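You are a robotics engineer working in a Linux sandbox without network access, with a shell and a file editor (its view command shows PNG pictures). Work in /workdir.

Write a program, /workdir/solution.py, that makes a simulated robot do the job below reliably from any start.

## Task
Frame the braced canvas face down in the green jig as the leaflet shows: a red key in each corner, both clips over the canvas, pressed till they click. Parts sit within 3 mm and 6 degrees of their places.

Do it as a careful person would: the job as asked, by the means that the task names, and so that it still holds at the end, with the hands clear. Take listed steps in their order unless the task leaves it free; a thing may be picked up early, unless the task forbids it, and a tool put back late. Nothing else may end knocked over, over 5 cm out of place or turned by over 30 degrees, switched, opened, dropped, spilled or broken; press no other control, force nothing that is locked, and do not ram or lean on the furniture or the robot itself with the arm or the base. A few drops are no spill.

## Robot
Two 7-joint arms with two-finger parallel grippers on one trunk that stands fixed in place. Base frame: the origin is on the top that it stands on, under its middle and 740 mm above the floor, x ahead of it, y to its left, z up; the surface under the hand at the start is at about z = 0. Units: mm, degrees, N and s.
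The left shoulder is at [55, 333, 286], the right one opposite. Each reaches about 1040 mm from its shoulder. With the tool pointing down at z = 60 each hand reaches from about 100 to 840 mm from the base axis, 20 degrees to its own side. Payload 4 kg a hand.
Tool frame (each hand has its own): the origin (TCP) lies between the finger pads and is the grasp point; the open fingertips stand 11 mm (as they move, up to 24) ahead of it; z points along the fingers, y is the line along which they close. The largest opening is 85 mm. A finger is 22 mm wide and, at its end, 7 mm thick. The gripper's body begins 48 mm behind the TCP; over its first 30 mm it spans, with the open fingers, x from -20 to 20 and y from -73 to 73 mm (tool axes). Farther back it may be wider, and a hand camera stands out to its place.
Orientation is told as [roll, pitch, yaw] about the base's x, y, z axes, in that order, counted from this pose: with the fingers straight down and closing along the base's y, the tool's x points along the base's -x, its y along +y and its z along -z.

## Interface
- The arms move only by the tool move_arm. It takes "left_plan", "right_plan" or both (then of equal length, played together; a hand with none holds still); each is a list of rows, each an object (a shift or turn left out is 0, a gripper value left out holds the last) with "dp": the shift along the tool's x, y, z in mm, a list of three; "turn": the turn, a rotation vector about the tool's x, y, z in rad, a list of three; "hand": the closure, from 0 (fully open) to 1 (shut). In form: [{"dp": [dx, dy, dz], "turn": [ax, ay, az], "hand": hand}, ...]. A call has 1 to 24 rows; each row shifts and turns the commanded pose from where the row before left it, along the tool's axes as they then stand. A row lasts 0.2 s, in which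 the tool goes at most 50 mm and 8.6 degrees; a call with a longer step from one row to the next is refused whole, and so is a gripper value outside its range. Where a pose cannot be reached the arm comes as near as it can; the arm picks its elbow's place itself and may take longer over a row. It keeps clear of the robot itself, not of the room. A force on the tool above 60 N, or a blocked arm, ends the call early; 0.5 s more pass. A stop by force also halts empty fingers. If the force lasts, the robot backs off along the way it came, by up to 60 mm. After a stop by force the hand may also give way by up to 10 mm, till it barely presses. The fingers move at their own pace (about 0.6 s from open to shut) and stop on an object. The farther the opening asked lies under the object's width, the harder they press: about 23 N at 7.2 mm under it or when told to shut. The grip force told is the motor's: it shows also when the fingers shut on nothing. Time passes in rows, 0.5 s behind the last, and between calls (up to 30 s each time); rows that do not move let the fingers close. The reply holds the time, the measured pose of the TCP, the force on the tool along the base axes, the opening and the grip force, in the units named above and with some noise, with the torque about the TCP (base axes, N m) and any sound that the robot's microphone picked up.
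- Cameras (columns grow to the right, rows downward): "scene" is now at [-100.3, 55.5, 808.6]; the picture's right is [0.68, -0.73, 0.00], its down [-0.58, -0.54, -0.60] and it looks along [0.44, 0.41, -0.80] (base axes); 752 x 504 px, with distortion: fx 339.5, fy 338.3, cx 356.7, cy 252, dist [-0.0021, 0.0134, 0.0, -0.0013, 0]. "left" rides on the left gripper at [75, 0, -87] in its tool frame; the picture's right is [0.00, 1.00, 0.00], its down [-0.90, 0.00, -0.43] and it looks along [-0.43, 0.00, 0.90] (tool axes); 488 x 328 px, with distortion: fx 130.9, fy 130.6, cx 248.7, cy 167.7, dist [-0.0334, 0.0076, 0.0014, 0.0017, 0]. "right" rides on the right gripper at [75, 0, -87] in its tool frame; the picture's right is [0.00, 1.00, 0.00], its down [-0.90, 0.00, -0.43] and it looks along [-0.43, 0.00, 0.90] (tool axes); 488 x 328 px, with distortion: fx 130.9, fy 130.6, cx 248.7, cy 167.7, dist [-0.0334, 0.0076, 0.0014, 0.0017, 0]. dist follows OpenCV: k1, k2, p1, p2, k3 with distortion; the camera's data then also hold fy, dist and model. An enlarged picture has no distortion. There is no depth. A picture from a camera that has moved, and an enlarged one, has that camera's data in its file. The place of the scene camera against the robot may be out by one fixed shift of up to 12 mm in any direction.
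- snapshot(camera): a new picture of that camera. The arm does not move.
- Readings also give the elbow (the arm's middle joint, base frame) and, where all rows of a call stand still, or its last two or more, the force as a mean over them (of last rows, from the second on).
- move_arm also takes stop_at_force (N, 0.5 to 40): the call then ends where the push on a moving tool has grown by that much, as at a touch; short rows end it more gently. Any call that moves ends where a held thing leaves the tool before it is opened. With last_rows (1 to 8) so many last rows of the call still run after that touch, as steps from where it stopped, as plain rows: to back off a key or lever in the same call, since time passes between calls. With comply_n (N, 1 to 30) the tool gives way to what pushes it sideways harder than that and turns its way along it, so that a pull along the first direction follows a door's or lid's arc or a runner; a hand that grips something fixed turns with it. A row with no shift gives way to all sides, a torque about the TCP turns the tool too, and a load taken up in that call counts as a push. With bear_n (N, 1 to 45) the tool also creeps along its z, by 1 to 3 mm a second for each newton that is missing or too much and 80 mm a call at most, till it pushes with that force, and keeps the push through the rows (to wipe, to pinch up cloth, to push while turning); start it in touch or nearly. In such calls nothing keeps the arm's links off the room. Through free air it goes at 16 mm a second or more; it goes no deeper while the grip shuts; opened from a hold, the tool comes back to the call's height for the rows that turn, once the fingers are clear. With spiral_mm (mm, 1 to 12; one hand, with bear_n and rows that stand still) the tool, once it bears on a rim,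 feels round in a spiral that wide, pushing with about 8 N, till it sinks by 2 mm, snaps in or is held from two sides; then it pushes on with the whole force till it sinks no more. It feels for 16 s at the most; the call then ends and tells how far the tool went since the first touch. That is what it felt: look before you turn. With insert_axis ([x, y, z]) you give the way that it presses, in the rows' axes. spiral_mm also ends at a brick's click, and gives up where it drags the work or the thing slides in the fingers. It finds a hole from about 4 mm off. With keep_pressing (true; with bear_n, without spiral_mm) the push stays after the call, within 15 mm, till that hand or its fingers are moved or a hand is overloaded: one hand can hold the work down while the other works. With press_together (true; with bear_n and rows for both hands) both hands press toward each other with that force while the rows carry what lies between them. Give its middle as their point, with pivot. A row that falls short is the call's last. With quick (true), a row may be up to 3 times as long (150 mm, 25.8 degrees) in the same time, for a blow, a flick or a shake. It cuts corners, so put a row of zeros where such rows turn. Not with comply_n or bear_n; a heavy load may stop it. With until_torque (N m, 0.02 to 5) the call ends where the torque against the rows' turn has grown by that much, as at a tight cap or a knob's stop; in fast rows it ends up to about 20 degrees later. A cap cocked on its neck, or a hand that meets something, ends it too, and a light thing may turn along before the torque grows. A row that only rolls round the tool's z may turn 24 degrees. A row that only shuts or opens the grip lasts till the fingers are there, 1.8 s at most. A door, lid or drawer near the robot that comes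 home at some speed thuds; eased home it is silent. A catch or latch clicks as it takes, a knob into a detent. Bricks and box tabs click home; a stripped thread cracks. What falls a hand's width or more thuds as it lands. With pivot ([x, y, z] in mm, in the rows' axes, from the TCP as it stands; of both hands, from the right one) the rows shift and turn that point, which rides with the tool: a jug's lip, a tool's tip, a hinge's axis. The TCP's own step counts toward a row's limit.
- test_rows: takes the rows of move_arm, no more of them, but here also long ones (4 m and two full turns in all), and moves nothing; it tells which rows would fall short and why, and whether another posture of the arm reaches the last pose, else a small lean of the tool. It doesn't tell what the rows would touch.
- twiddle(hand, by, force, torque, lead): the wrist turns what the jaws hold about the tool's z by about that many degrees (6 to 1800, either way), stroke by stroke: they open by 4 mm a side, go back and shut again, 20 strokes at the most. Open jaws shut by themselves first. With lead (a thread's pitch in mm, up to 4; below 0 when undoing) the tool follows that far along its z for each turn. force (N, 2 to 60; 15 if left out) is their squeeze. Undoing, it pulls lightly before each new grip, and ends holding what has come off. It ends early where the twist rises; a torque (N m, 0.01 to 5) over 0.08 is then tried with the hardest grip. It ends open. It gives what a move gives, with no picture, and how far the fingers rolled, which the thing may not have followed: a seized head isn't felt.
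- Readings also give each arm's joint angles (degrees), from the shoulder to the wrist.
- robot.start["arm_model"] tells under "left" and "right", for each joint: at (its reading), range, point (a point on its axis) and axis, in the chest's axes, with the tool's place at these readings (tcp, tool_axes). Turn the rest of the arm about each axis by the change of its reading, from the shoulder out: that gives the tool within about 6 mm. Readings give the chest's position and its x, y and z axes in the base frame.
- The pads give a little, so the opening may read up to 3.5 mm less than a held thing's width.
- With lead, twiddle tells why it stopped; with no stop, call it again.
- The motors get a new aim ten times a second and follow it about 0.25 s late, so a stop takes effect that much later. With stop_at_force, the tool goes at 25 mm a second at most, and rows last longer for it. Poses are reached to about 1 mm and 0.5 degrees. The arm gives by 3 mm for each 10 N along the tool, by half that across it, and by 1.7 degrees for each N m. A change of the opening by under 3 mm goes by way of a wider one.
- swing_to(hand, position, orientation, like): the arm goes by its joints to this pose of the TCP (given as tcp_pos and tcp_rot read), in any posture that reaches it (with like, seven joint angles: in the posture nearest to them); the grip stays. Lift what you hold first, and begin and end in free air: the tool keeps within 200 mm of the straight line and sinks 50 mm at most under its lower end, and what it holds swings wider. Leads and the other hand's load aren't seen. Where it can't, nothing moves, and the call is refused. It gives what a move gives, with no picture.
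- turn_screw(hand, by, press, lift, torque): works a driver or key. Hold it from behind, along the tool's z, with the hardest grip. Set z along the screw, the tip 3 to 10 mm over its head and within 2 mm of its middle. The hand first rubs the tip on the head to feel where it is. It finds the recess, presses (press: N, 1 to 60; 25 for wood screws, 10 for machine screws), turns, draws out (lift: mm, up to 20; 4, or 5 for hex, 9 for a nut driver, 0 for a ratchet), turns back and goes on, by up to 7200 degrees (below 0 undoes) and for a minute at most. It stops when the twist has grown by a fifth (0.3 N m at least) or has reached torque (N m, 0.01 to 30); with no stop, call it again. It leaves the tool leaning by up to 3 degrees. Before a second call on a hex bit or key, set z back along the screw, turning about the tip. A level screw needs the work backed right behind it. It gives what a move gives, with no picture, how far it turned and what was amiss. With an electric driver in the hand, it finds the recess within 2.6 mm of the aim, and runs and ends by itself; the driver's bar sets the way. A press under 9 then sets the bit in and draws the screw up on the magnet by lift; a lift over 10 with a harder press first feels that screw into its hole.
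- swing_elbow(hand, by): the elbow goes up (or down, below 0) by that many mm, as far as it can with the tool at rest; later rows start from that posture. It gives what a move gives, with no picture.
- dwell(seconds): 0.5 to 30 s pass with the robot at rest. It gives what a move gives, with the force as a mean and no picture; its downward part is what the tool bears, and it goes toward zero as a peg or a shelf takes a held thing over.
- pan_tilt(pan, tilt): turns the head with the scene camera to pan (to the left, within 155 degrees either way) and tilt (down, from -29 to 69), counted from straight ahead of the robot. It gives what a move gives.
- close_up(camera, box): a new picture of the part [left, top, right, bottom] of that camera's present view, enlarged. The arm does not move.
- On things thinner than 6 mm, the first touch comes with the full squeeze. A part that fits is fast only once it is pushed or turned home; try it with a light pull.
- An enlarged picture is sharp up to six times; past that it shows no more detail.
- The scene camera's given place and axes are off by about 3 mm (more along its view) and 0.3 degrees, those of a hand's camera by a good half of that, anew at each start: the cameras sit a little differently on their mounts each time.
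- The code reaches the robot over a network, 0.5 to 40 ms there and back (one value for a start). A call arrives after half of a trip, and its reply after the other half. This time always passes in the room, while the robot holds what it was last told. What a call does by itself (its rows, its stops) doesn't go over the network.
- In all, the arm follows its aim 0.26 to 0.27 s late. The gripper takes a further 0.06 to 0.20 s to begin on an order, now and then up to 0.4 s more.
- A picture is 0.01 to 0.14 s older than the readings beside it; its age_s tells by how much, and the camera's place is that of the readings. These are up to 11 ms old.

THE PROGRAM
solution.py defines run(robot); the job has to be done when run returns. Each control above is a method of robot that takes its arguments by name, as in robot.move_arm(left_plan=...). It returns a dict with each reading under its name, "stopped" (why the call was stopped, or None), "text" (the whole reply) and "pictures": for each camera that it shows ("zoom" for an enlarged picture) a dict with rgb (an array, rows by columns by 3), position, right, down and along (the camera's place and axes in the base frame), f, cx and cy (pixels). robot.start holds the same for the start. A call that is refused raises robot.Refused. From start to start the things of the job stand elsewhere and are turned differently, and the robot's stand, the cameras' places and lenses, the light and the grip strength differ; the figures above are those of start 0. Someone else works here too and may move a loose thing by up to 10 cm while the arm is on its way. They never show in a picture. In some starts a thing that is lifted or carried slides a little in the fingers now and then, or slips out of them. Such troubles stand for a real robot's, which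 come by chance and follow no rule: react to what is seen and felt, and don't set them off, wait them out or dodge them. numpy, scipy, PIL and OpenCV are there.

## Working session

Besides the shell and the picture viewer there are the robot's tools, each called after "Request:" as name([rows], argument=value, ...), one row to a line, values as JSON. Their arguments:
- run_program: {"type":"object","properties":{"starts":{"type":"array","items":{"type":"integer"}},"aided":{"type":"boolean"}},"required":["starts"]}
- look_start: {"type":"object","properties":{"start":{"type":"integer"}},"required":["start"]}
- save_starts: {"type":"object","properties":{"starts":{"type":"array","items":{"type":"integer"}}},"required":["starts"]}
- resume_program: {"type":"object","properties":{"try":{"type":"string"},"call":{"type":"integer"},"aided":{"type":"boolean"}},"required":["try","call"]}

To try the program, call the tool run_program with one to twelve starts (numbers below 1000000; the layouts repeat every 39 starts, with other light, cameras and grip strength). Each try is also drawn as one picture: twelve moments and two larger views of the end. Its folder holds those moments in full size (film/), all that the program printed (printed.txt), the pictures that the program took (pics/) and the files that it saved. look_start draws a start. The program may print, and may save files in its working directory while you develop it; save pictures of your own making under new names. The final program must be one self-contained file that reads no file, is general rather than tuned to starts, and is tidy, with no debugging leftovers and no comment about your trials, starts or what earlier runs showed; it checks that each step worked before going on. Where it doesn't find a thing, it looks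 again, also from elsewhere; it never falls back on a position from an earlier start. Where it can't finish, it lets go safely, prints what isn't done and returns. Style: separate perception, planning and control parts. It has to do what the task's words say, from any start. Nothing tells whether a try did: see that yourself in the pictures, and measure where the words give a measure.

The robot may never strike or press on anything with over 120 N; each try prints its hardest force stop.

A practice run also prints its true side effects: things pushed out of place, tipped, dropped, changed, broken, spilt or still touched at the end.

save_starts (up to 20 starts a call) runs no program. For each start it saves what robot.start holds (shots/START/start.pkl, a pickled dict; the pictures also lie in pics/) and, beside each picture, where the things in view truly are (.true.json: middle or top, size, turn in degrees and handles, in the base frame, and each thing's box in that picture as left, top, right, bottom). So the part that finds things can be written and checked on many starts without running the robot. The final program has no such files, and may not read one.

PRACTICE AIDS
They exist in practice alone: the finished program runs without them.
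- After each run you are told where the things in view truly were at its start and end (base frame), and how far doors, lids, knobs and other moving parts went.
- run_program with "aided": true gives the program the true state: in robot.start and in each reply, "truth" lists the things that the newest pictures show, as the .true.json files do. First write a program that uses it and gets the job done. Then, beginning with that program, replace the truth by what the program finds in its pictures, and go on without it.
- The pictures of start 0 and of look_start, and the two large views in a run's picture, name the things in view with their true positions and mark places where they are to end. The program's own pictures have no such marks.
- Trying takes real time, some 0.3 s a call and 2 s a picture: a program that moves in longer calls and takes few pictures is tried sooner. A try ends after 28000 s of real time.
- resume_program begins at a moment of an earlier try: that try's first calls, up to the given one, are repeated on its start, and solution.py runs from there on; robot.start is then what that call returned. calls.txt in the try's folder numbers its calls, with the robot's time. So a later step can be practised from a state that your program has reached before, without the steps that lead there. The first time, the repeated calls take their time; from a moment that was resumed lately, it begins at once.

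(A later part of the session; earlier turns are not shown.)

```bash
cd /workdir; cat src/00_head.py src/10_models.py
```

```text
"""Frames the braced canvas in the green jig, in the order of the leaflet.

Layout of this file: geometry, part models, perception, planning, control, the job.
Lengths are in mm and angles in radians; a pose is a 4 x 4 matrix.
"""
import itertools
import re
from contextlib import suppress
from dataclasses import dataclass, replace
from functools import cached_property, lru_cache

import cv2
import numpy as np
from scipy import fft, ndimage
from scipy.optimize import linprog
from scipy.sparse.csgraph import dijkstra
from scipy.spatial import ConvexHull
from scipy.spatial.distance import cdist
from scipy.spatial.transform import Rotation

DEG = np.pi / 180
UP = np.array([0.0, 0.0, 1.0])


class Trouble(Exception):
    """A step did not work out; the message tells why."""


class Hopeless(Trouble):
    """Trying again would not help."""


# ======================================================================================
# Geometry
# ======================================================================================

def rigid(shift=(0, 0, 0), turn=(0, 0, 0)):
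    """The pose with this shift and this rotation vector."""
    pose = np.eye(4)
    pose[:3, :3] = Rotation.from_rotvec(turn).as_matrix()
    pose[:3, 3] = shift
    return pose


def flat(x, y, z=0.0, yaw=0.0):
    """A level pose."""
    return rigid((x, y, z), (0, 0, yaw))


def shifted(pose, by):
    """The pose moved along the base axes."""
    return rigid(by) @ pose


def inverse(pose):
    return np.linalg.inv(pose)


def apply(pose, points):
    return np.asarray(points, float) @ pose[:3, :3].T + pose[:3, 3]


def place_of(pose):
    return pose[:3, 3]


def yaw_of(pose):
    return np.arctan2(pose[1, 0], pose[0, 0])


def turn_of(pose):
    return Rotation.from_matrix(pose[:3, :3]).as_rotvec()


def levelled(pose, z):
    return flat(pose[0, 3], pose[1, 3], z, yaw_of(pose))


def gap_between(a, b):
    """Distance and angle between two poses."""
    return norm(place_of(a) - place_of(b)), norm(turn_of(inverse(a) @ b))


def norm(vectors):
    return np.linalg.norm(vectors, axis=-1)


def unit(vectors):
    return vectors / np.maximum(norm(vectors), 1e-9)[..., None]


def wrap(angle):
    return (angle + np.pi) % (2 * np.pi) - np.pi


def at_height(outline, z):
    return np.c_[outline, np.full(len(outline), float(z))]


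def rectangle(x0, x1, y0, y1):
    x0, x1 = sorted((x0, x1))
    y0, y1 = sorted((y0, y1))
    return np.array([(x0, y0), (x1, y0), (x1, y1), (x0, y1)], float)


def circle(radius, x=0.0, y=0.0, corners=24):
    angles = np.arange(corners) * 2 * np.pi / corners
    return np.c_[x + radius * np.cos(angles), y + radius * np.sin(angles)]


def inset(outline, by):
    """An anticlockwise outline with each side moved inward."""
    along = unit(np.roll(outline, -1, 0) - outline)
    inward = np.c_[-along[:, 1], along[:, 0]]
    before = np.roll(inward, 1, 0)
    return outline + by * (inward + before) / (1 + (inward * before).sum(1))[:, None]


def prism(outline, z0, z1):
    return np.vstack([at_height(outline, z0), at_height(outline, z1)])


class Solid:
    """A convex body, kept as the planes that bound it."""

    def __init__(self, corners, planes=None):
        self.corners = np.asarray(corners, float)
        if planes is None:
            planes = np.unique(ConvexHull(self.corners).equations.round(5), axis=0)
        self.planes = planes

    def moved(self, pose):
        return Solid(apply(pose, self.corners), self.planes @ inverse(pose))

    def grown(self, by):
        return Solid(self.corners, self.planes - [0, 0, 0, by])

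    def points(self, spacing):
        """Points on the lines between the corners."""
        points = np.vstack([np.linspace(a, b, int(norm(b - a) / spacing) + 2)
                            for a, b in itertools.combinations(self.corners, 2)])
        _, kept = np.unique(np.round(points / spacing), axis=0, return_index=True)
        return np.vstack([self.corners, points[kept]])

    def distance(self, points):
        """A lower bound of the distance to the points; below 0 inside."""
        return (points @ self.planes[:, :3].T + self.planes[:, 3]).max(-1)

    def top(self, points):
        """How high the body reaches over each point; 0 beside it."""
        roof = self.planes[self.planes[:, 2] > 0.1]
        z = (-(points[:, :2] @ roof[:, :2].T + roof[:, 3]) / roof[:, 2]).min(1)
        return np.where(self.distance(np.c_[points[:, :2], z]) < 0.01, z, 0)

    def hides(self, points, eye):
        """Whether the body stands between each point and the eye."""
        start = points @ self.planes[:, :3].T + self.planes[:, 3]
        rate = (self.planes[:, :3] @ eye + self.planes[:, 3]) - start
        rate = np.where(np.abs(rate) < 1e-9, 1e-9, rate)
        crossing = -start / rate
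        enter = np.where(rate < 0, crossing, 0).max(1)
        leave = np.where(rate > 0, crossing, 1).min(1)
        return np.maximum(enter, 0) < np.minimum(leave, 1)


class Balls:
    """A body made of balls."""

    def __init__(self, centres, radii):
        self.centres = np.asarray(centres, float)
        self.radii = np.broadcast_to(radii, len(self.centres))

    @classmethod
    def along(cls, start, end, radius):
        count = int(2 * norm(np.subtract(end, start)) / radius) + 2
        return cls(np.linspace(start, end, count), radius)

    @classmethod
    def joined(cls, bodies):
        return cls(np.vstack([body.centres for body in bodies]), np.hstack([body.radii for body in bodies]))

    def distance(self, points):
        return (cdist(points.reshape(-1, 3), self.centres) - self.radii).min(1).reshape(points.shape[:-1])

    def hides(self, points, eye):
        rays, centres = points - eye, self.centres - eye
        length = norm(rays)[:, None]
        ahead = (rays / length) @ centres.T
        nearest = ahead.clip(0, length)
        return np.any((centres ** 2).sum(1) - 2 * nearest * ahead + nearest ** 2 < self.radii ** 2, 1)


class Shape:
    """What a camera sees of a thing (edges) and what it takes up (solids)."""

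    def __init__(self, cue, period=2 * np.pi):
        self.cue = cue                      # the colour measure in which its edges show
        self.period = period                # the turn about z after which it looks the same
        self.details = []                   # (point, radius): the places worth a close look
        self.telling = 1.0                  # the share of that radius within which its edges tell it from others
        self.plan = []                      # (outline, height): what it is sought by from above
        self.edges = np.zeros((0, 4, 3))    # two ends and the normals of the two faces
        self.sharp = np.zeros(0, bool)      # shows also where it is no part of the silhouette
        self.solids = []

    def add_edges(self, a, b, normal_a, normal_b, sharp):
        rows = np.stack(np.broadcast_arrays(a, b, normal_a, normal_b), 1)
        self.edges = np.concatenate([self.edges, rows])
        self.sharp = np.r_[self.sharp, np.full(len(rows), sharp)]

    def add_mark(self, outline, z, closed=True):
        """An outline on a face that looks up."""
        ring = at_height(outline, z)
        ends = (ring, np.roll(ring, -1, 0)) if closed else (ring[:-1], ring[1:])
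        self.add_edges(*ends, UP, UP, True)

    def add_loft(self, rings, sharp_rings=(), sharp_ribs=False):
        """The edges of a body through rings of corners, each anticlockwise about the way to the next."""
        first, last = (unit(np.cross(ring, np.roll(ring, -1, 0)).sum(0)) for ring in (rings[0], rings[-1]))
        sides = [unit(np.cross(np.roll(low, -1, 0) - low, high - low)) for low, high in zip(rings, rings[1:])]
        faces = [-first] + sides + [last]
        for i, ring in enumerate(rings):
            self.add_edges(ring, np.roll(ring, -1, 0), faces[i], faces[i + 1], i in sharp_rings)
        for low, high, side in zip(rings, rings[1:], sides):
            self.add_edges(low, high, np.roll(side, 1, 0), side, sharp_ribs)

    def add_tower(self, levels, sharp_rings=()):
        """A convex body through (outline, height) levels, from the bottom up."""
        rings = [at_height(outline, z) for outline, z in levels]
        self.add_loft(rings, sharp_rings)
        self.solids.append(Solid(np.vstack(rings)))

    def toppled(self, middle, *turns):
        """The same thing as it lies after these turns, with its point `middle` over the origin."""
        pose = rigid(-np.array(middle))
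        for turn in turns:
            pose = rigid(turn=np.multiply(turn, DEG)) @ pose
        pose = shifted(pose, -self.corners_at(pose)[:, 2].min() * UP)
        shape = Shape(self.cue, self.period)
        shape.edges = np.concatenate([apply(pose, self.edges[:, :2]), self.edges[:, 2:] @ pose[:3, :3].T], 1)
        shape.sharp, shape.solids = self.sharp, self.solids_at(pose)
        shape.details = [(apply(pose, point), radius) for point, radius in self.details]
        if self.small:
            shape.plan = [(corners[ConvexHull(corners[:, :2]).vertices, :2], corners[:, 2].mean().round())
                          for corners in (solid.corners for solid in shape.solids)]
        else:
            upper = [np.linspace(a, b, int(abs(b[2] - a[2]) / 18) + 2) for a, b, *normals in shape.edges
                     if max(normal[2] for normal in normals) > 0.6 and norm(b[:2] - a[:2]) > 30]
            shape.plan = [(np.array([a[:2], b[:2]]), 5.5 * round((a[2] + b[2]) / 11))
                          for edge in upper for a, b in zip(edge, edge[1:])]
        return shape

    @cached_property
    def radius(self):
        return norm(self.corners_at(np.eye(4))[:, :2]).max()

    @property
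    def small(self):
        """Whether it has to be seen enlarged to be sure of it."""
        return self.radius < 50

    @property
    def like_turns(self):
        """The turns about z after which it looks the same."""
        return [flat(0, 0, 0, yaw) for yaw in np.arange(0, 2 * np.pi, self.period)]

    @cached_property
    def skin(self):
        """Points all over the shape, no more than a few mm apart."""
        return np.vstack([solid.points(self.radius / 10 + 2) for solid in self.solids])

    @cached_property
    def core(self):
        """Points well inside the shape, as many in each of its solids."""
        ends = [(solid.corners.mean(0), solid.corners[np.linspace(0, len(solid.corners) - 1, 8).astype(int)])
                for solid in self.solids]
        return np.vstack([middle + share * (corners - middle) for middle, corners in ends for share in (0.3, 0.6)])

    @cached_property
    def halo(self):
        """Points on the ground around the shape."""
        corners, outward = self.corners_at(np.eye(4))[:, :2], circle(7, corners=20)
        return at_height(corners[(outward @ corners.T).argmax(1)] + outward, 0)

    def gap_between(self, a, b):
        """Distance and turn between two level poses, leaving out turns after which it looks the same."""
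        repeats = 2 * np.pi / self.period
        return norm(place_of(a) - place_of(b)), abs(wrap(repeats * (yaw_of(a) - yaw_of(b)))) / repeats

    def solids_at(self, pose):
        return [solid.moved(pose) for solid in self.solids]

    def corners_at(self, pose):
        return apply(pose, np.vstack([solid.corners for solid in self.solids]))


# ======================================================================================
# Part models. Each part's origin is on its underside, with z up as it lies in the frame.
# ======================================================================================

BOARD_HALF = (147.4, 121.5)     # the jig's board; x runs along the long mouldings
BOARD_TOP = 12.0
NEST_HALF = (124.9, 99.7)       # the inner faces of its corner blocks
BLOCK_WIDTH, BLOCK_REACH, BLOCK_HEIGHT = 14.0, 40.0, 12.7
BLOCK_BEVEL = (2.0, 3.6)        # inward, downward
SCREW_X, SCREW_RADIUS = 139.0, 4.0

FRAME_HALF = (123.9, 98.5)      # half the lengths of the long and the short mouldings
MOULDING_WIDTH, MOULDING_HEIGHT = 34.0, 22.0
FRAME_TOP = BOARD_TOP + MOULDING_HEIGHT
LIP_WIDTH, LIP_HEIGHT = 7.0, 6.5
POCKET_ALONG = 24.0             # from the tip of a mitre to the middle of its pocket
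POCKET = (11.2, 7.0, 4.0)       # reach from the mitre, half width there, half width at the mitre
POCKET_DEPTH = 15.5
PIN_Y, PIN_RADIUS, PIN_HEIGHT = 3.0, 2.5, 7.0

KEY = (10.9, 6.1, 3.35)         # half length, half width at the ends, half width at the waist
KEY_HEIGHT = 15.0
KEY_BEVEL = (1.2, 2.2)          # inward, along the height; it is the same either way up

CANVAS_HALF, CANVAS_HEIGHT = (88.9, 63.5), 14.8
CANVAS_BAR, BRACE_WIDTH, CLOTH = 20.0, 17.8, 1.0

CLIP_RADIUS, CLIP_HEIGHT, CLIP_BEVEL = 7.75, 15.6, 0.45
TONGUE = (30.4, 5.7, 2.0)       # reach along y, half width, thickness

LEAFLET = (210.0, 145.0, 265.0, 193.0)      # half width, lean of the top edge, height, depth

QUADRANTS = ((1, 1), (-1, 1), (-1, -1), (1, -1))


def jig_shape():
    shape = Shape("green", np.pi)
    (bx, by), (nx, ny) = BOARD_HALF, NEST_HALF
    board = rectangle(-bx, bx, -by, by)
    shape.add_tower([(board, 0), (board, BOARD_TOP)])
    shape.plan = [(board, BOARD_TOP)]
    shape.details = [((sx * nx, sy * ny, BOARD_TOP), 48) for sx, sy in QUADRANTS]
    top = BOARD_TOP + BLOCK_HEIGHT
    for sx, sy in QUADRANTS:
        across = rectangle(sx * nx, sx * (nx + BLOCK_WIDTH),
                           sy * (ny - BLOCK_REACH), sy * (ny + BLOCK_WIDTH))
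        along = rectangle(sx * (nx - BLOCK_REACH), sx * nx, sy * ny, sy * (ny + BLOCK_WIDTH))
        for block in (across, along):
            shape.add_tower([(block, BOARD_TOP), (block, top - BLOCK_BEVEL[1]),
                             (inset(block, BLOCK_BEVEL[0]), top)])
    for x in (-SCREW_X, SCREW_X):
        shape.add_mark(circle(SCREW_RADIUS, x, corners=16), BOARD_TOP + 0.3)
    return shape


def mitred(half_length, width):
    """Outline of a moulding whose outer face is at y = -MOULDING_WIDTH / 2."""
    y = -MOULDING_WIDTH / 2
    return np.array([(-half_length, y), (half_length, y),
                     (half_length - width, y + width), (width - half_length, y + width)])


def moulding_shape(half_length, with_pin):
    shape = Shape("gold")
    body = mitred(half_length, MOULDING_WIDTH)
    foot = mitred(half_length, MOULDING_WIDTH + LIP_WIDTH)
    reach, wide, narrow = POCKET
    along, inward = np.array([-1, 1]) / 2 ** 0.5, np.array([-1, -1]) / 2 ** 0.5
    pocket = np.array([body[1] + (POCKET_ALONG + a) * along + b * inward
                       for a, b in ((-narrow, 0), (-wide, reach), (wide, reach), (narrow, 0))])
    end = np.vstack([body[1], pocket, body[2]])
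    top = np.vstack([end, end[::-1] * [-1, 1]])
    shape.add_mark(top, MOULDING_HEIGHT)
    shape.plan = [(top, MOULDING_HEIGHT)]
    shape.details = [((s * (half_length - 20), 0, MOULDING_HEIGHT), 38) for s in (-1, 1)]
    shape.telling = 0.44
    shape.solids += [Solid(prism(body, 0, MOULDING_HEIGHT)), Solid(prism(foot, 0, LIP_HEIGHT))]
    if with_pin:
        pin = circle(PIN_RADIUS, 0, PIN_Y, corners=8)
        shape.solids.append(Solid(prism(pin, MOULDING_HEIGHT, MOULDING_HEIGHT + PIN_HEIGHT)))
    return shape


def rolled_moulding(upright, angle):
    """A moulding that has rolled from its back toward its outer side by an angle. It is set up again toward -y."""
    outer, inner, lip = -MOULDING_WIDTH / 2, MOULDING_WIDTH / 2, MOULDING_WIDTH / 2 + LIP_WIDTH
    profile = np.array([(outer, 0), (lip, 0), (lip, LIP_HEIGHT), (inner, LIP_HEIGHT),
                        (inner, MOULDING_HEIGHT), (outer, MOULDING_HEIGHT)])
    reach = upright.solids[0].corners[:, 0].max() - (profile[:, 0] - outer)
    shape = Shape(upright.cue)
    shape.add_loft([np.c_[-reach, profile], np.c_[reach, profile]], (0, 1), True)
    shape.solids = upright.solids
    shape.details = [((x, 0, MOULDING_HEIGHT / 2), radius) for (x, _, _), radius in upright.details]
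    return shape.toppled((0, LIP_WIDTH / 2, MOULDING_HEIGHT / 2), (0, 180, 0), (angle, 0, 0), (0, 0, 180 * (angle < -45)))


def key_shape():
    shape = Shape("red", np.pi)
    a, b, c = KEY
    bow = np.array([(a, -b), (a, b), (0, c), (-a, b), (-a, -b), (0, -c)])
    face, bevel = inset(bow, KEY_BEVEL[0]), KEY_BEVEL[1]
    levels = [(face, 0), (bow, bevel), (bow, KEY_HEIGHT - bevel), (face, KEY_HEIGHT)]
    shape.add_loft([at_height(outline, z) for outline, z in levels])
    shape.plan = [(bow, KEY_HEIGHT / 2)]
    shape.details = [((0, 0, KEY_HEIGHT), 26)]
    for wing in ([0, 1, 2, 5], [2, 3, 4, 5]):
        shape.solids.append(Solid(np.vstack([at_height(o[wing], z) for o, z in levels])))
    return shape


def canvas_shape():
    shape = Shape("any", np.pi)
    (cx, cy), bar, brace = CANVAS_HALF, CANVAS_BAR, BRACE_WIDTH / 2
    outer, inner = rectangle(-cx, cx, -cy, cy), rectangle(bar - cx, cx - bar, bar - cy, cy - bar)
    shape.plan = [(outline, CANVAS_HEIGHT) for outline in
                  (outer, inner, rectangle(-brace, brace, bar - cy, cy - bar))]
    shape.details = [((sx * (cx - bar), sy * (cy - bar), CANVAS_HEIGHT), 45) for sx, sy in QUADRANTS]
    shape.add_mark(outer, CANVAS_HEIGHT)
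    shape.add_mark(inner, CANVAS_HEIGHT)
    shape.solids.append(Solid(prism(outer, 0, CLOTH)))
    shape.solids.append(Solid(prism(rectangle(-brace, brace, -cy, cy), 0, CANVAS_HEIGHT)))
    for s in (-1, 1):
        shape.add_mark(np.array([(s * brace, bar - cy), (s * brace, cy - bar)]), CANVAS_HEIGHT, False)
        for outline in (rectangle(s * cx, s * (cx - bar), -cy, cy),
                        rectangle(-cx, cx, s * cy, s * (cy - bar))):
            shape.solids.append(Solid(prism(outline, 0, CANVAS_HEIGHT)))
    return shape


def clip_shape():
    shape = Shape("dark")
    knob = circle(CLIP_RADIUS, corners=32)
    shape.add_tower([(knob, 0), (knob, CLIP_HEIGHT - CLIP_BEVEL), (inset(knob, CLIP_BEVEL), CLIP_HEIGHT)], (2,))
    reach, half, thickness = TONGUE
    tongue = rectangle(-half, half, 4, reach)
    shape.add_tower([(tongue, 0.3), (tongue, thickness)])
    shape.plan = [(knob, CLIP_HEIGHT), (rectangle(-half, half, CLIP_RADIUS, reach), thickness)]
    shape.details = [((0, 10, 5), 32)]
    return shape


def leaflet_shape():
    """A board that leans back, away from its foot edge along x, with a prop behind it."""
    shape = Shape("any")
    half, lean, height, depth = LEAFLET
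    face = np.array([(-half, 0, 0), (half, 0, 0), (half, lean, height), (-half, lean, height)])
    normal = unit(np.array([0, -height, lean]))
    shape.add_edges(face, np.roll(face, -1, 0), normal, normal, True)
    shape.solids.append(Solid(np.vstack([face, (-half, depth, 0), (half, depth, 0)])))
    return shape


JIG, STANDING_LEAFLET = jig_shape(), leaflet_shape()
SHAPES = {"long moulding": moulding_shape(FRAME_HALF[0], True),
          "short moulding": moulding_shape(FRAME_HALF[1], False),
          "canvas": canvas_shape(), "key": key_shape(), "clip": clip_shape()}
MOULDINGS = ("long moulding", "short moulding")

# Toppled parts. A quarter turn about y that lifts their +x end sets them up again, or a step toward it.
KEY_MIDDLE, CLIP_MIDDLE = (0, 0, KEY_HEIGHT / 2), (0, 0, CLIP_HEIGHT / 2)
KEY_ON_SIDE = SHAPES["key"].toppled(KEY_MIDDLE, (0, 0, 90), (0, 90, 0))
KEY_ON_END = SHAPES["key"].toppled(KEY_MIDDLE, (0, 90, 0))
CLIPS_ON_SIDE = [SHAPES["clip"].toppled(CLIP_MIDDLE, (0, 0, yaw), (0, 90, 0)) for yaw in (-3.7, 183.7)]
CLIP_ON_TOP = SHAPES["clip"].toppled(CLIP_MIDDLE, (0, 180, 0), (0, 0, -90))
ROLLED = {kind: [rolled_moulding(SHAPES[kind], angle) for angle in angles]
          for kind, angles in (("long moulding", (90, 20, -30, -65.7)), ("short moulding", (90, 0, -65.7)))}
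TOPPLED = {"key": [KEY_ON_SIDE, KEY_ON_END], "clip": CLIPS_ON_SIDE + [CLIP_ON_TOP], **ROLLED}
LIES = {kind: [shape] + TOPPLED.get(kind, []) for kind, shape in SHAPES.items()}


def frame_places():
    """For each kind of part, in the order of the leaflet, its places in the jig."""
    x, y = np.subtract(FRAME_HALF, MOULDING_WIDTH / 2)
    key_x, key_y = np.subtract(FRAME_HALF, POCKET_ALONG / 2 ** 0.5)
    long_ones = [flat(0, -y, BOARD_TOP), flat(0, y, BOARD_TOP, np.pi)]
    return {"long moulding": long_ones,
            "short moulding": [flat(s * x, 0, BOARD_TOP, s * np.pi / 2) for s in (-1, 1)],
            "key": [flat(sx * key_x, sy * key_y, FRAME_TOP - POCKET_DEPTH, -sx * sy * np.pi / 4)
                    for sx, sy in QUADRANTS],
            "canvas": [flat(0, 0, BOARD_TOP + LIP_HEIGHT)],
            "clip": [pose @ flat(0, PIN_Y, MOULDING_HEIGHT) for pose in long_ones]}


PLACES = frame_places()
CARRIERS = {"key": 2, "canvas": 4, "clip": 1}       # on how many mouldings a part rests

# The gripper, in the tool frame.
FULL_OPENING = 85.3
PAD_HALF_WIDTH, PAD_THICKNESS, PAD_LENGTH = 11.0, 7.0, 38.0


def fingertip(opening):
    """How far the fingertips stand ahead of the TCP; they ride on a parallel linkage."""
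    return np.sqrt(57.15 ** 2 - (opening / 2 - 4.9) ** 2) - 32.9


@lru_cache(maxsize=None)
def gripper_solids(opening):
    """The body, the palm, and each finger's pad, back and links."""
    tip, inner = fingertip(opening), opening / 2
    solids = [Solid(prism(rectangle(-38, 38, -43, 43), -142, -62)),
              Solid(prism(rectangle(-20, 20, -30, 30), -62, -48))]
    for s in (-1, 1):
        def slice_at(z, half, y0, y1):
            return at_height(rectangle(-half, half, s * y0, s * y1), z)
        root = tip - PAD_LENGTH
        solids += [
            Solid(np.vstack([slice_at(z, PAD_HALF_WIDTH, inner, inner + PAD_THICKNESS)
                             for z in (root, tip)])),
            Solid(np.vstack([slice_at(z, 8, inner + 2, inner + 15) for z in (root, tip - 7)])),
            Solid(np.vstack([slice_at(root + 4, 19, inner, inner + 18),
                             slice_at(root - 18, 19, max(inner - 18, 0), inner + 34),
                             slice_at(-62, 19, 0, 66 + opening / 12),
                             slice_at(-85, 19, 0, 66 + opening / 12)]))]
    return solids
```

```bash
cd /workdir; cat src/35_world.py src/75_eyes.py src/30_search.py
```

```text
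# ======================================================================================
# Perception, part 3: what is known of the table
# ======================================================================================

TABLE_RIGHT = 680.0     # how far to the right of the jig its parts are sought
OWN_RIGHT = 440.0       # up to where nothing of other people's work lies
LOW_RIGHT = 610.0       # up to where nothing tall stands
DOUBT = 8.0             # by how much a wall or the leaflet may be nearer than it seems
TOLERANCE = (2.6, 4 * DEG)      # how far from its place a part may sit
TABLE = Solid(prism(rectangle(-3000, 3000, -3000, 3000), -100, 0))


@dataclass(eq=False)
class Part:
    kind: str
    shape: Shape            # upright or toppled
    pose: np.ndarray
    place: int = None       # which of its kind's places it has been fitted to
    rough: bool = True      # not yet measured from near by
    wear: float = 0.0       # grows with each try at it, so that the others get their turn

    @property
    def toppled(self):
        return self.shape is not SHAPES[self.kind]

    @property
    def rolled(self):
        """Whether it is a toppled moulding."""
        return self.shape in ROLLED.get(self.kind, ())

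    @property
    def astray(self):
        return is_astray(self.shape, self.pose)

    def solids(self):
        return self.shape.solids_at(self.pose)


def is_astray(shape, pose):
    """Whether a part is toppled or lies on something."""
    return shape not in SHAPES.values() or pose[2, 3] > 1


def overlaps(shape, pose, bodies):
    core = apply(pose, shape.skin * [0.7, 0.5, 0] + 3 * UP)
    return any(body.distance(core).min() <= 0 for body in bodies)


class World:
    """The jig's frame has x to the right and y toward the leaflet; the walls are square to it."""

    def __init__(self, mounts):
        self.mounts = mounts    # the robot's fixed parts
        self.jig = self.leaflet = None
        self.left = self.front = self.back = None
        self.parts = []         # those that lie somewhere

    def loose(self, kind):
        return [part for part in self.parts if part.kind == kind and part.place is None]

    def fitted(self, *kinds):
        return [part for part in self.parts if part.kind in kinds and part.place is not None]

    def missing(self, kind):
        return len(PLACES[kind]) - len(self.loose(kind)) - len(self.fitted(kind))

    def open_places(self, kind):
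        return sorted(set(range(len(PLACES[kind]))) - {part.place for part in self.fitted(kind)})

    def next_kind(self):
        return next(filter(self.open_places, PLACES), None)

    def nominal(self, kind, place):
        return self.jig @ PLACES[kind][place]

    def in_place(self, part, place):
        distance, angle = part.shape.gap_between(part.pose, self.nominal(part.kind, place))
        return distance < TOLERANCE[0] and angle < TOLERANCE[1] and not part.toppled

    def has_twin(self, kind, pose):
        """Whether a part of the kind is known to lie there already; one key may lie on another that is fitted."""
        known = self.loose(kind) if kind == "key" else self.loose(kind) + self.fitted(kind)
        return any(norm(part.pose[:2, 3] - pose[:2, 3]) < 14 for part in known)

    def carriers(self, kind, place):
        """The mouldings that a part rests on in its place."""
        point = place_of(self.nominal(kind, place))
        mouldings = self.fitted(*MOULDINGS)
        return sorted(mouldings, key=lambda part: part.solids()[0].distance(point))[:CARRIERS.get(kind, 0)]

    def seat(self, kind, place):
        """A place, moved along with the mouldings that it is on."""
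        pose = self.nominal(kind, place)
        moves = [inverse(pose) @ part.pose @ inverse(self.nominal(part.kind, part.place)) @ pose
                 for part in self.carriers(kind, place)] or [np.eye(4)]
        x, y, yaw = np.mean([(move[0, 3], move[1, 3], yaw_of(move)) for move in moves], 0)
        return pose @ flat(x, y, 0, yaw)

    def things(self, without=None, near=None, within=np.inf):
        """The solids of the jig and the parts; with `near`, of those about that point."""
        bodies = [(JIG, self.jig)] + [(part.shape, part.pose) for part in self.parts if part is not without]
        solids = [solid for shape, pose in bodies for solid in shape.solids_at(pose)]
        return [solid for solid in solids if near is None or solid.distance(near) < within]

    def crowded_out(self, shape, pose):
        """The known parts that cannot be where they were seen if a part lies at the pose."""
        return [part for part in self.parts if overlaps(shape, pose, part.solids())]

    def has_room(self, shape, pose):
        """Whether a part could lie at the pose. A large one may have pushed small loose ones aside."""
        return not overlaps(shape, pose, JIG.solids_at(self.jig) + self.fixtures()) and all(
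            part.shape.small and not shape.small and part.place is None for part in self.crowded_out(shape, pose))

    def settled(self, shape, pose):
        """How a part comes to rest on the table and the things if it is let down over the pose."""
        level = levelled(pose, 0)
        points = shape.skin * np.r_[1 - 2.5 / np.abs(shape.skin[:, :2]).max(0), 1]
        lifts = np.max([solid.top(apply(level, points)) for solid in self.things()], 0) - points[:, 2]
        if lifts.max() < 0.1:
            return level
        # The lowest plane that lifts each point enough: its height, and its slopes split by their sign.
        terms = np.c_[np.ones(len(points)), points[:, :2], -points[:, :2]]
        plane = linprog([1] + [1.5] * 4, -terms, -lifts, bounds=[(0, None)] + [(0, 0.5)] * 4).x
        along_x, along_y = np.arctan(plane[1:3] - plane[3:])
        return level @ rigid(plane[0] * UP, (along_y, -along_x, 0))

    def leaflet_solids(self):
        return [] if self.leaflet is None else STANDING_LEAFLET.solids_at(self.leaflet)

    def fixtures(self):
        return self.leaflet_solids() + self.mounts

    def furniture(self):
        """The walls, the leaflet, and room on the right for other people's work and a leaflet leaning behind it."""
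        def box(x0, x1, y0, y1, height, lean=0.0):
            foot, top = rectangle(x0, x1, y0, y1), rectangle(x0, x1, y0 + lean, y1)
            return Solid(np.vstack([at_height(foot, 0), at_height(top, height)])).moved(self.jig)
        far = 3000
        right = max([LOW_RIGHT] + [(inverse(self.jig) @ part.pose)[0, 3] + 110 for part in self.parts])
        bodies = self.leaflet_solids() + [box(-far, self.left, -far, far, far), box(-far, far, self.back, far, far)]
        return [body.grown(DOUBT) for body in bodies] + [box(right, far, self.front, self.back, 160),
                                                         box(right + 30, far, 60, self.back, 280, LEAFLET[1])]

    def height(self):
        """How high the jig and the parts stand."""
        return max([FRAME_TOP] + [part.shape.corners_at(part.pose)[:, 2].max() for part in self.parts])

    def table_points(self, spacing=16.0):
        x, y = np.meshgrid(np.arange(self.left + spacing, TABLE_RIGHT, spacing),
                           np.arange(self.front + spacing, self.back, spacing))
        return apply(self.jig, np.c_[x.ravel(), y.ravel(), np.zeros(x.size)])

    def thickest(self, points, radius):
        """Which of the points make up the largest crowd; those beside the jig count most."""
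        weights = np.exp(-norm((apply(inverse(self.jig), points) - (-100, -40, 0)) / (620, 300, 1)) ** 4)
        crowd = cdist(points[::len(points) // 300 + 1], points) < radius
        return crowd[np.argmax(crowd @ weights)]

    def move_all(self, change):
        """Moves what was seen so far by a level change of pose."""
        self.jig, self.leaflet = change @ self.jig, change @ self.leaflet
        for part in self.parts:
            part.pose = change @ part.pose

    def chart_over(self, points, margin, cell):
        local = apply(inverse(self.jig), points)[:, :2]
        low = np.maximum(local.min(0) - margin, (self.left, self.front))
        return Chart(self.jig, low, np.minimum(local.max(0) + margin, (TABLE_RIGHT, self.back)), cell)


# ======================================================================================
# Control, part 2: the cameras
# ======================================================================================

SCAN_DETAIL = 1.0       # pixels per mm when searching


class Camera:
    """Takes enlarged pictures, which have no distortion."""

    fewest = 1      # how many points of the table a picture has to be of use for

    def __init__(self, rig, world, name):
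        self.rig, self.world, self.name = rig, world, name
        self.lens = rig.robot.start["pictures"][name]
        self.size = np.array(np.shape(self.lens["rgb"])[1::-1])
        self.correction = np.eye(4)

    def outlook(self):
        """What the camera would show now, without taking a picture."""
        return View(self.lens, self.pose(), self.robot_in_view() + self.world.leaflet_solids())

    def zoom(self, centre=(0, 0), times=1.0):
        half = (self.size - 0.02) / (2 * np.clip(times, 1, 6))
        centre = np.clip(centre, half + 0.005, self.size - half - 0.005)
        reply = self.rig.call("close_up", camera=self.name, box=np.r_[centre - half, centre + half].tolist())
        picture = reply["pictures"]["zoom"]
        self.note(camera_pose(picture))
        return View(picture, self.pose(), self.outlook().occluders)

    def look(self, spots):
        """Pictures, as large as can be, of those of the round spots (point, radius) that are in sight."""
        outlook, views = self.outlook(), []
        for point, radius in spots:
            ring = at_height(circle(radius, corners=12), 0)
            core = point + np.vstack([0.6 * ring, 0.2 * ring])
            if outlook.sees(core, 3).mean() > 0.15 and not any(view.contains(view.project(core)).all() for view in views):
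                pixels = outlook.project(point + ring)
                views.append(self.zoom((pixels.min(0) + pixels.max(0)) / 2, (self.size / np.ptp(pixels, axis=0)).min()))
        return views

    def has_in_sight(self, shape, pose):
        """Whether a good share of one of a thing's details would show in a picture."""
        ring, outlook = at_height(circle(8, corners=12), 0), self.outlook()
        return any(outlook.sees(apply(pose, point) + ring, 3).mean() > 0.45 for point, _ in shape.details)

    def look_at(self, shape, pose, margin=0.0, middle=False):
        spots = shape.details + [((0, 0, 20), 45)] * (middle and not shape.small)
        return self.look([(apply(pose, point), radius + margin) for point, radius in spots])

    def scan(self, points):
        """Pictures that cover those of the points which the camera sees well, and which points these are."""
        outlook, views = self.outlook(), []
        pixels, times = outlook.project(points), SCAN_DETAIL / outlook.pixels_per_mm(points)
        seen = outlook.sees(points, 4) & (times < 6) & (unit(outlook.eye - points)[:, 2] > 0.5)
        pending = np.flatnonzero(seen)
        while len(pending):
            reach = 0.46 * self.size / np.maximum(times[pending], 1)[:, None]
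            first = pixels[pending[np.argmax(norm(pixels[pending] - pixels[pending].mean(0)))]]
            centres = np.all(np.abs(pixels[pending] - first) <= reach, 1)
            inside = np.all(np.abs(pixels[pending[centres], None] - pixels[pending]) <= reach[centres, None], 2)
            best = inside.sum(1).argmax()
            if inside[best].sum() >= self.fewest:
                views.append(self.zoom(pixels[pending[centres][best]], times[pending[centres][best]]))
            else:
                seen[pending[inside[best]]] = False
            pending = pending[~inside[best]]
        return views, seen


class HeadCamera(Camera):
    PAN_AXIS = np.array([-160.0, 0.0])
    fewest = 6

    def __init__(self, rig, world):
        super().__init__(rig, world, "scene")
        self.told = camera_pose(self.lens)

    def pose(self):
        return self.correction @ self.told

    def note(self, told):
        self.told = told

    def robot_in_view(self):
        return [Balls.joined([arm.body() for arm in self.rig.arms] + [STAND])]

    def turn(self, pan, tilt):
        """Turns the head, and gives its whole view from there."""
        self.rig.call("pan_tilt", pan=float(np.clip(pan, -150, 150)), tilt=float(np.clip(tilt, 20, 68.5)))
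        return self.zoom()

    def face(self, point):
        x, y = point[:2] - self.PAN_AXIS
        return self.turn(np.arctan2(y, x) / DEG, np.arctan2(self.told[2, 3] - point[2], np.hypot(x, y) - 70) / DEG)


class HandCamera(Camera):
    def __init__(self, rig, world, arm):
        super().__init__(rig, world, arm.side)
        self.arm = arm
        self.offsets = []               # of the place that pictures tell from the one the readings give
        self.told = None
        self.calibrated = False

    def pose(self):
        if self.told and self.told[0] is self.rig.reading:
            return shifted(self.told[1], -np.median(self.offsets, 0)) @ self.correction
        return self.arm.pose @ CAMERA_MOUNT @ self.correction

    def note(self, told):
        if not self.told or self.told[0] is not self.rig.reading:
            self.offsets.append(place_of(told) - place_of(self.arm.pose @ CAMERA_MOUNT))
        self.told = self.rig.reading, told

    def robot_in_view(self):
        solids = [solid.grown(1.0).moved(self.arm.pose) for solid in gripper_solids(round(self.arm.opening))]
        return solids + [Balls.joined([self.arm.body(False), self.rig.other(self.arm).body(), MAST])]


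# ======================================================================================
# Perception, part 2: searching the table from above
# ======================================================================================

class Chart:
    """A grid over a level area, onto which views are laid."""

    def __init__(self, frame, low, high, cell):
        self.frame, self.cell = frame @ flat(*low), cell
        self.size = np.ceil(np.subtract(high, low) / cell).astype(int)

    def points(self, cells, z):
        return apply(self.frame, at_height(np.asarray(cells) * self.cell, z))

    def laid(self, view, image, z):
        """The image of a view as seen from above at height z, and how much each cell of it counts."""
        to_camera = inverse(view.pose) @ self.frame @ flat(0, 0, z) @ np.diag([self.cell, self.cell, 1, 1])
        lens = np.array([(view.focal[0], 0, view.centre[0]), (0, view.focal[1], view.centre[1]), (0, 0, 1)])
        coarse = np.maximum(self.size // 6, 2)
        axes = [(np.arange(n) + 0.5) * size / n - 0.5 for n, size in zip(coarse, self.size)]
        points = self.points(np.stack(np.meshgrid(*axes), -1).reshape(-1, 2), z)
        seen = view.sees(points, border=3)
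        if not seen.any():
            return None, None
        detail = self.cell * view.focal[0] / norm(points - view.eye)
        blur = 0.4 * np.median(detail[seen])
        image = cv2.warpPerspective(cv2.GaussianBlur(image, (0, 0), blur), lens @ to_camera[:3, [0, 1, 3]],
                                    tuple(self.size), flags=cv2.INTER_LINEAR | cv2.WARP_INVERSE_MAP,
                                    borderMode=cv2.BORDER_REPLICATE)
        weight = (seen * np.minimum(detail, 1) ** 2).reshape(coarse[::-1]).astype(np.float32)
        return image.reshape(*self.size[::-1], -1), cv2.resize(weight, tuple(self.size))

    def edges(self, views, cue, z, blur):
        """The edge field of all views together, as complex numbers."""
        total, weights = np.zeros((*self.size[::-1], 2), np.float32), np.float32(1e-3)
        for view in views:
            image, weight = self.laid(view, view.cue(cue), z)
            if image is not None:
                x, y, w, h = cv2.boundingRect((weight > 0).astype(np.uint8))
                part = np.s_[y:y + h, x:x + w]
                total[part] += weight[part][..., None] * edge_field(image[part], blur, weight[part] > 0)
                weights = weights + weight
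        return (total[..., 0] + 1j * total[..., 1]) / weights

    def matches(self, shape, views, count, z=0.0):
        """The level poses, best first, at which the shape's plan agrees with the edges in the views."""
        radius = max(norm(outline).max() for outline, _ in shape.plan)
        padded = [fft.next_fast_len(int(n + radius / self.cell)) for n in self.size[::-1]]
        layers = {}
        for outline, height in shape.plan:
            layers.setdefault(height, []).append(along_outline(outline, self.cell))
        layers = [(fft.fft2(self.edges(views, shape.cue, z + height, 1.2), padded), *np.hstack(parts))
                  for height, parts in layers.items()]
        total = sum(len(places) for _, places, _ in layers)
        best, best_yaw = np.full(padded, -1, np.float32), np.zeros(padded, np.float32)
        for yaw in np.linspace(0, shape.period, int(shape.period * radius / self.cell / 2.5), endpoint=False):
            spectrum = 0
            for edges, places, directions in layers:
                cells, stencil = places * np.exp(1j * yaw) / self.cell, np.zeros(padded, np.complex64)
                np.add.at(stencil, (np.round(cells.imag).astype(int), np.round(cells.real).astype(int)),
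                          -(directions * np.exp(1j * yaw)) ** 2)
                spectrum = spectrum + edges * fft.fft2(stencil).conj()
            score = fft.ifft2(spectrum).real / total
            best_yaw[score > best] = yaw
            best = np.maximum(best, score)
        return self.peaks(best[:self.size[1], :self.size[0]].copy(), best_yaw, radius, count, z)

    def peaks(self, scores, yaws, radius, count, z):
        """(score, pose) of the best cells. Each one lowers those in line with it, which share its long edges."""
        found = []
        for _ in range(count):
            row, column = np.unravel_index(np.argmax(scores), scores.shape)
            pose = flat(column * self.cell, row * self.cell, z, yaws[row, column])
            found.append((float(scores[row, column]), self.frame @ pose))
            ends = (apply(pose, [(-radius, 0, 0), (radius, 0, 0)])[:, :2] / self.cell).astype(int).tolist()
            scores[cv2.line(np.zeros(scores.shape, np.uint8), *ends, 1, int(24 / self.cell)) > 0] *= 0.8
            cv2.circle(scores, (int(column), int(row)), int(16 / self.cell), -1, -1)
        return found


def along_outline(outline, spacing):
    """Places and directions along a closed outline, as complex numbers."""
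    ring = np.r_[outline, outline[:1]] @ [1, 1j]
    run = np.r_[0, np.cumsum(np.abs(np.diff(ring)))]
    at = np.arange(spacing / 2, run[-1], spacing)
    sides = np.diff(ring)[np.searchsorted(run, at) - 1]
    return np.array([np.interp(at, run, ring), sides / np.abs(sides)])
```

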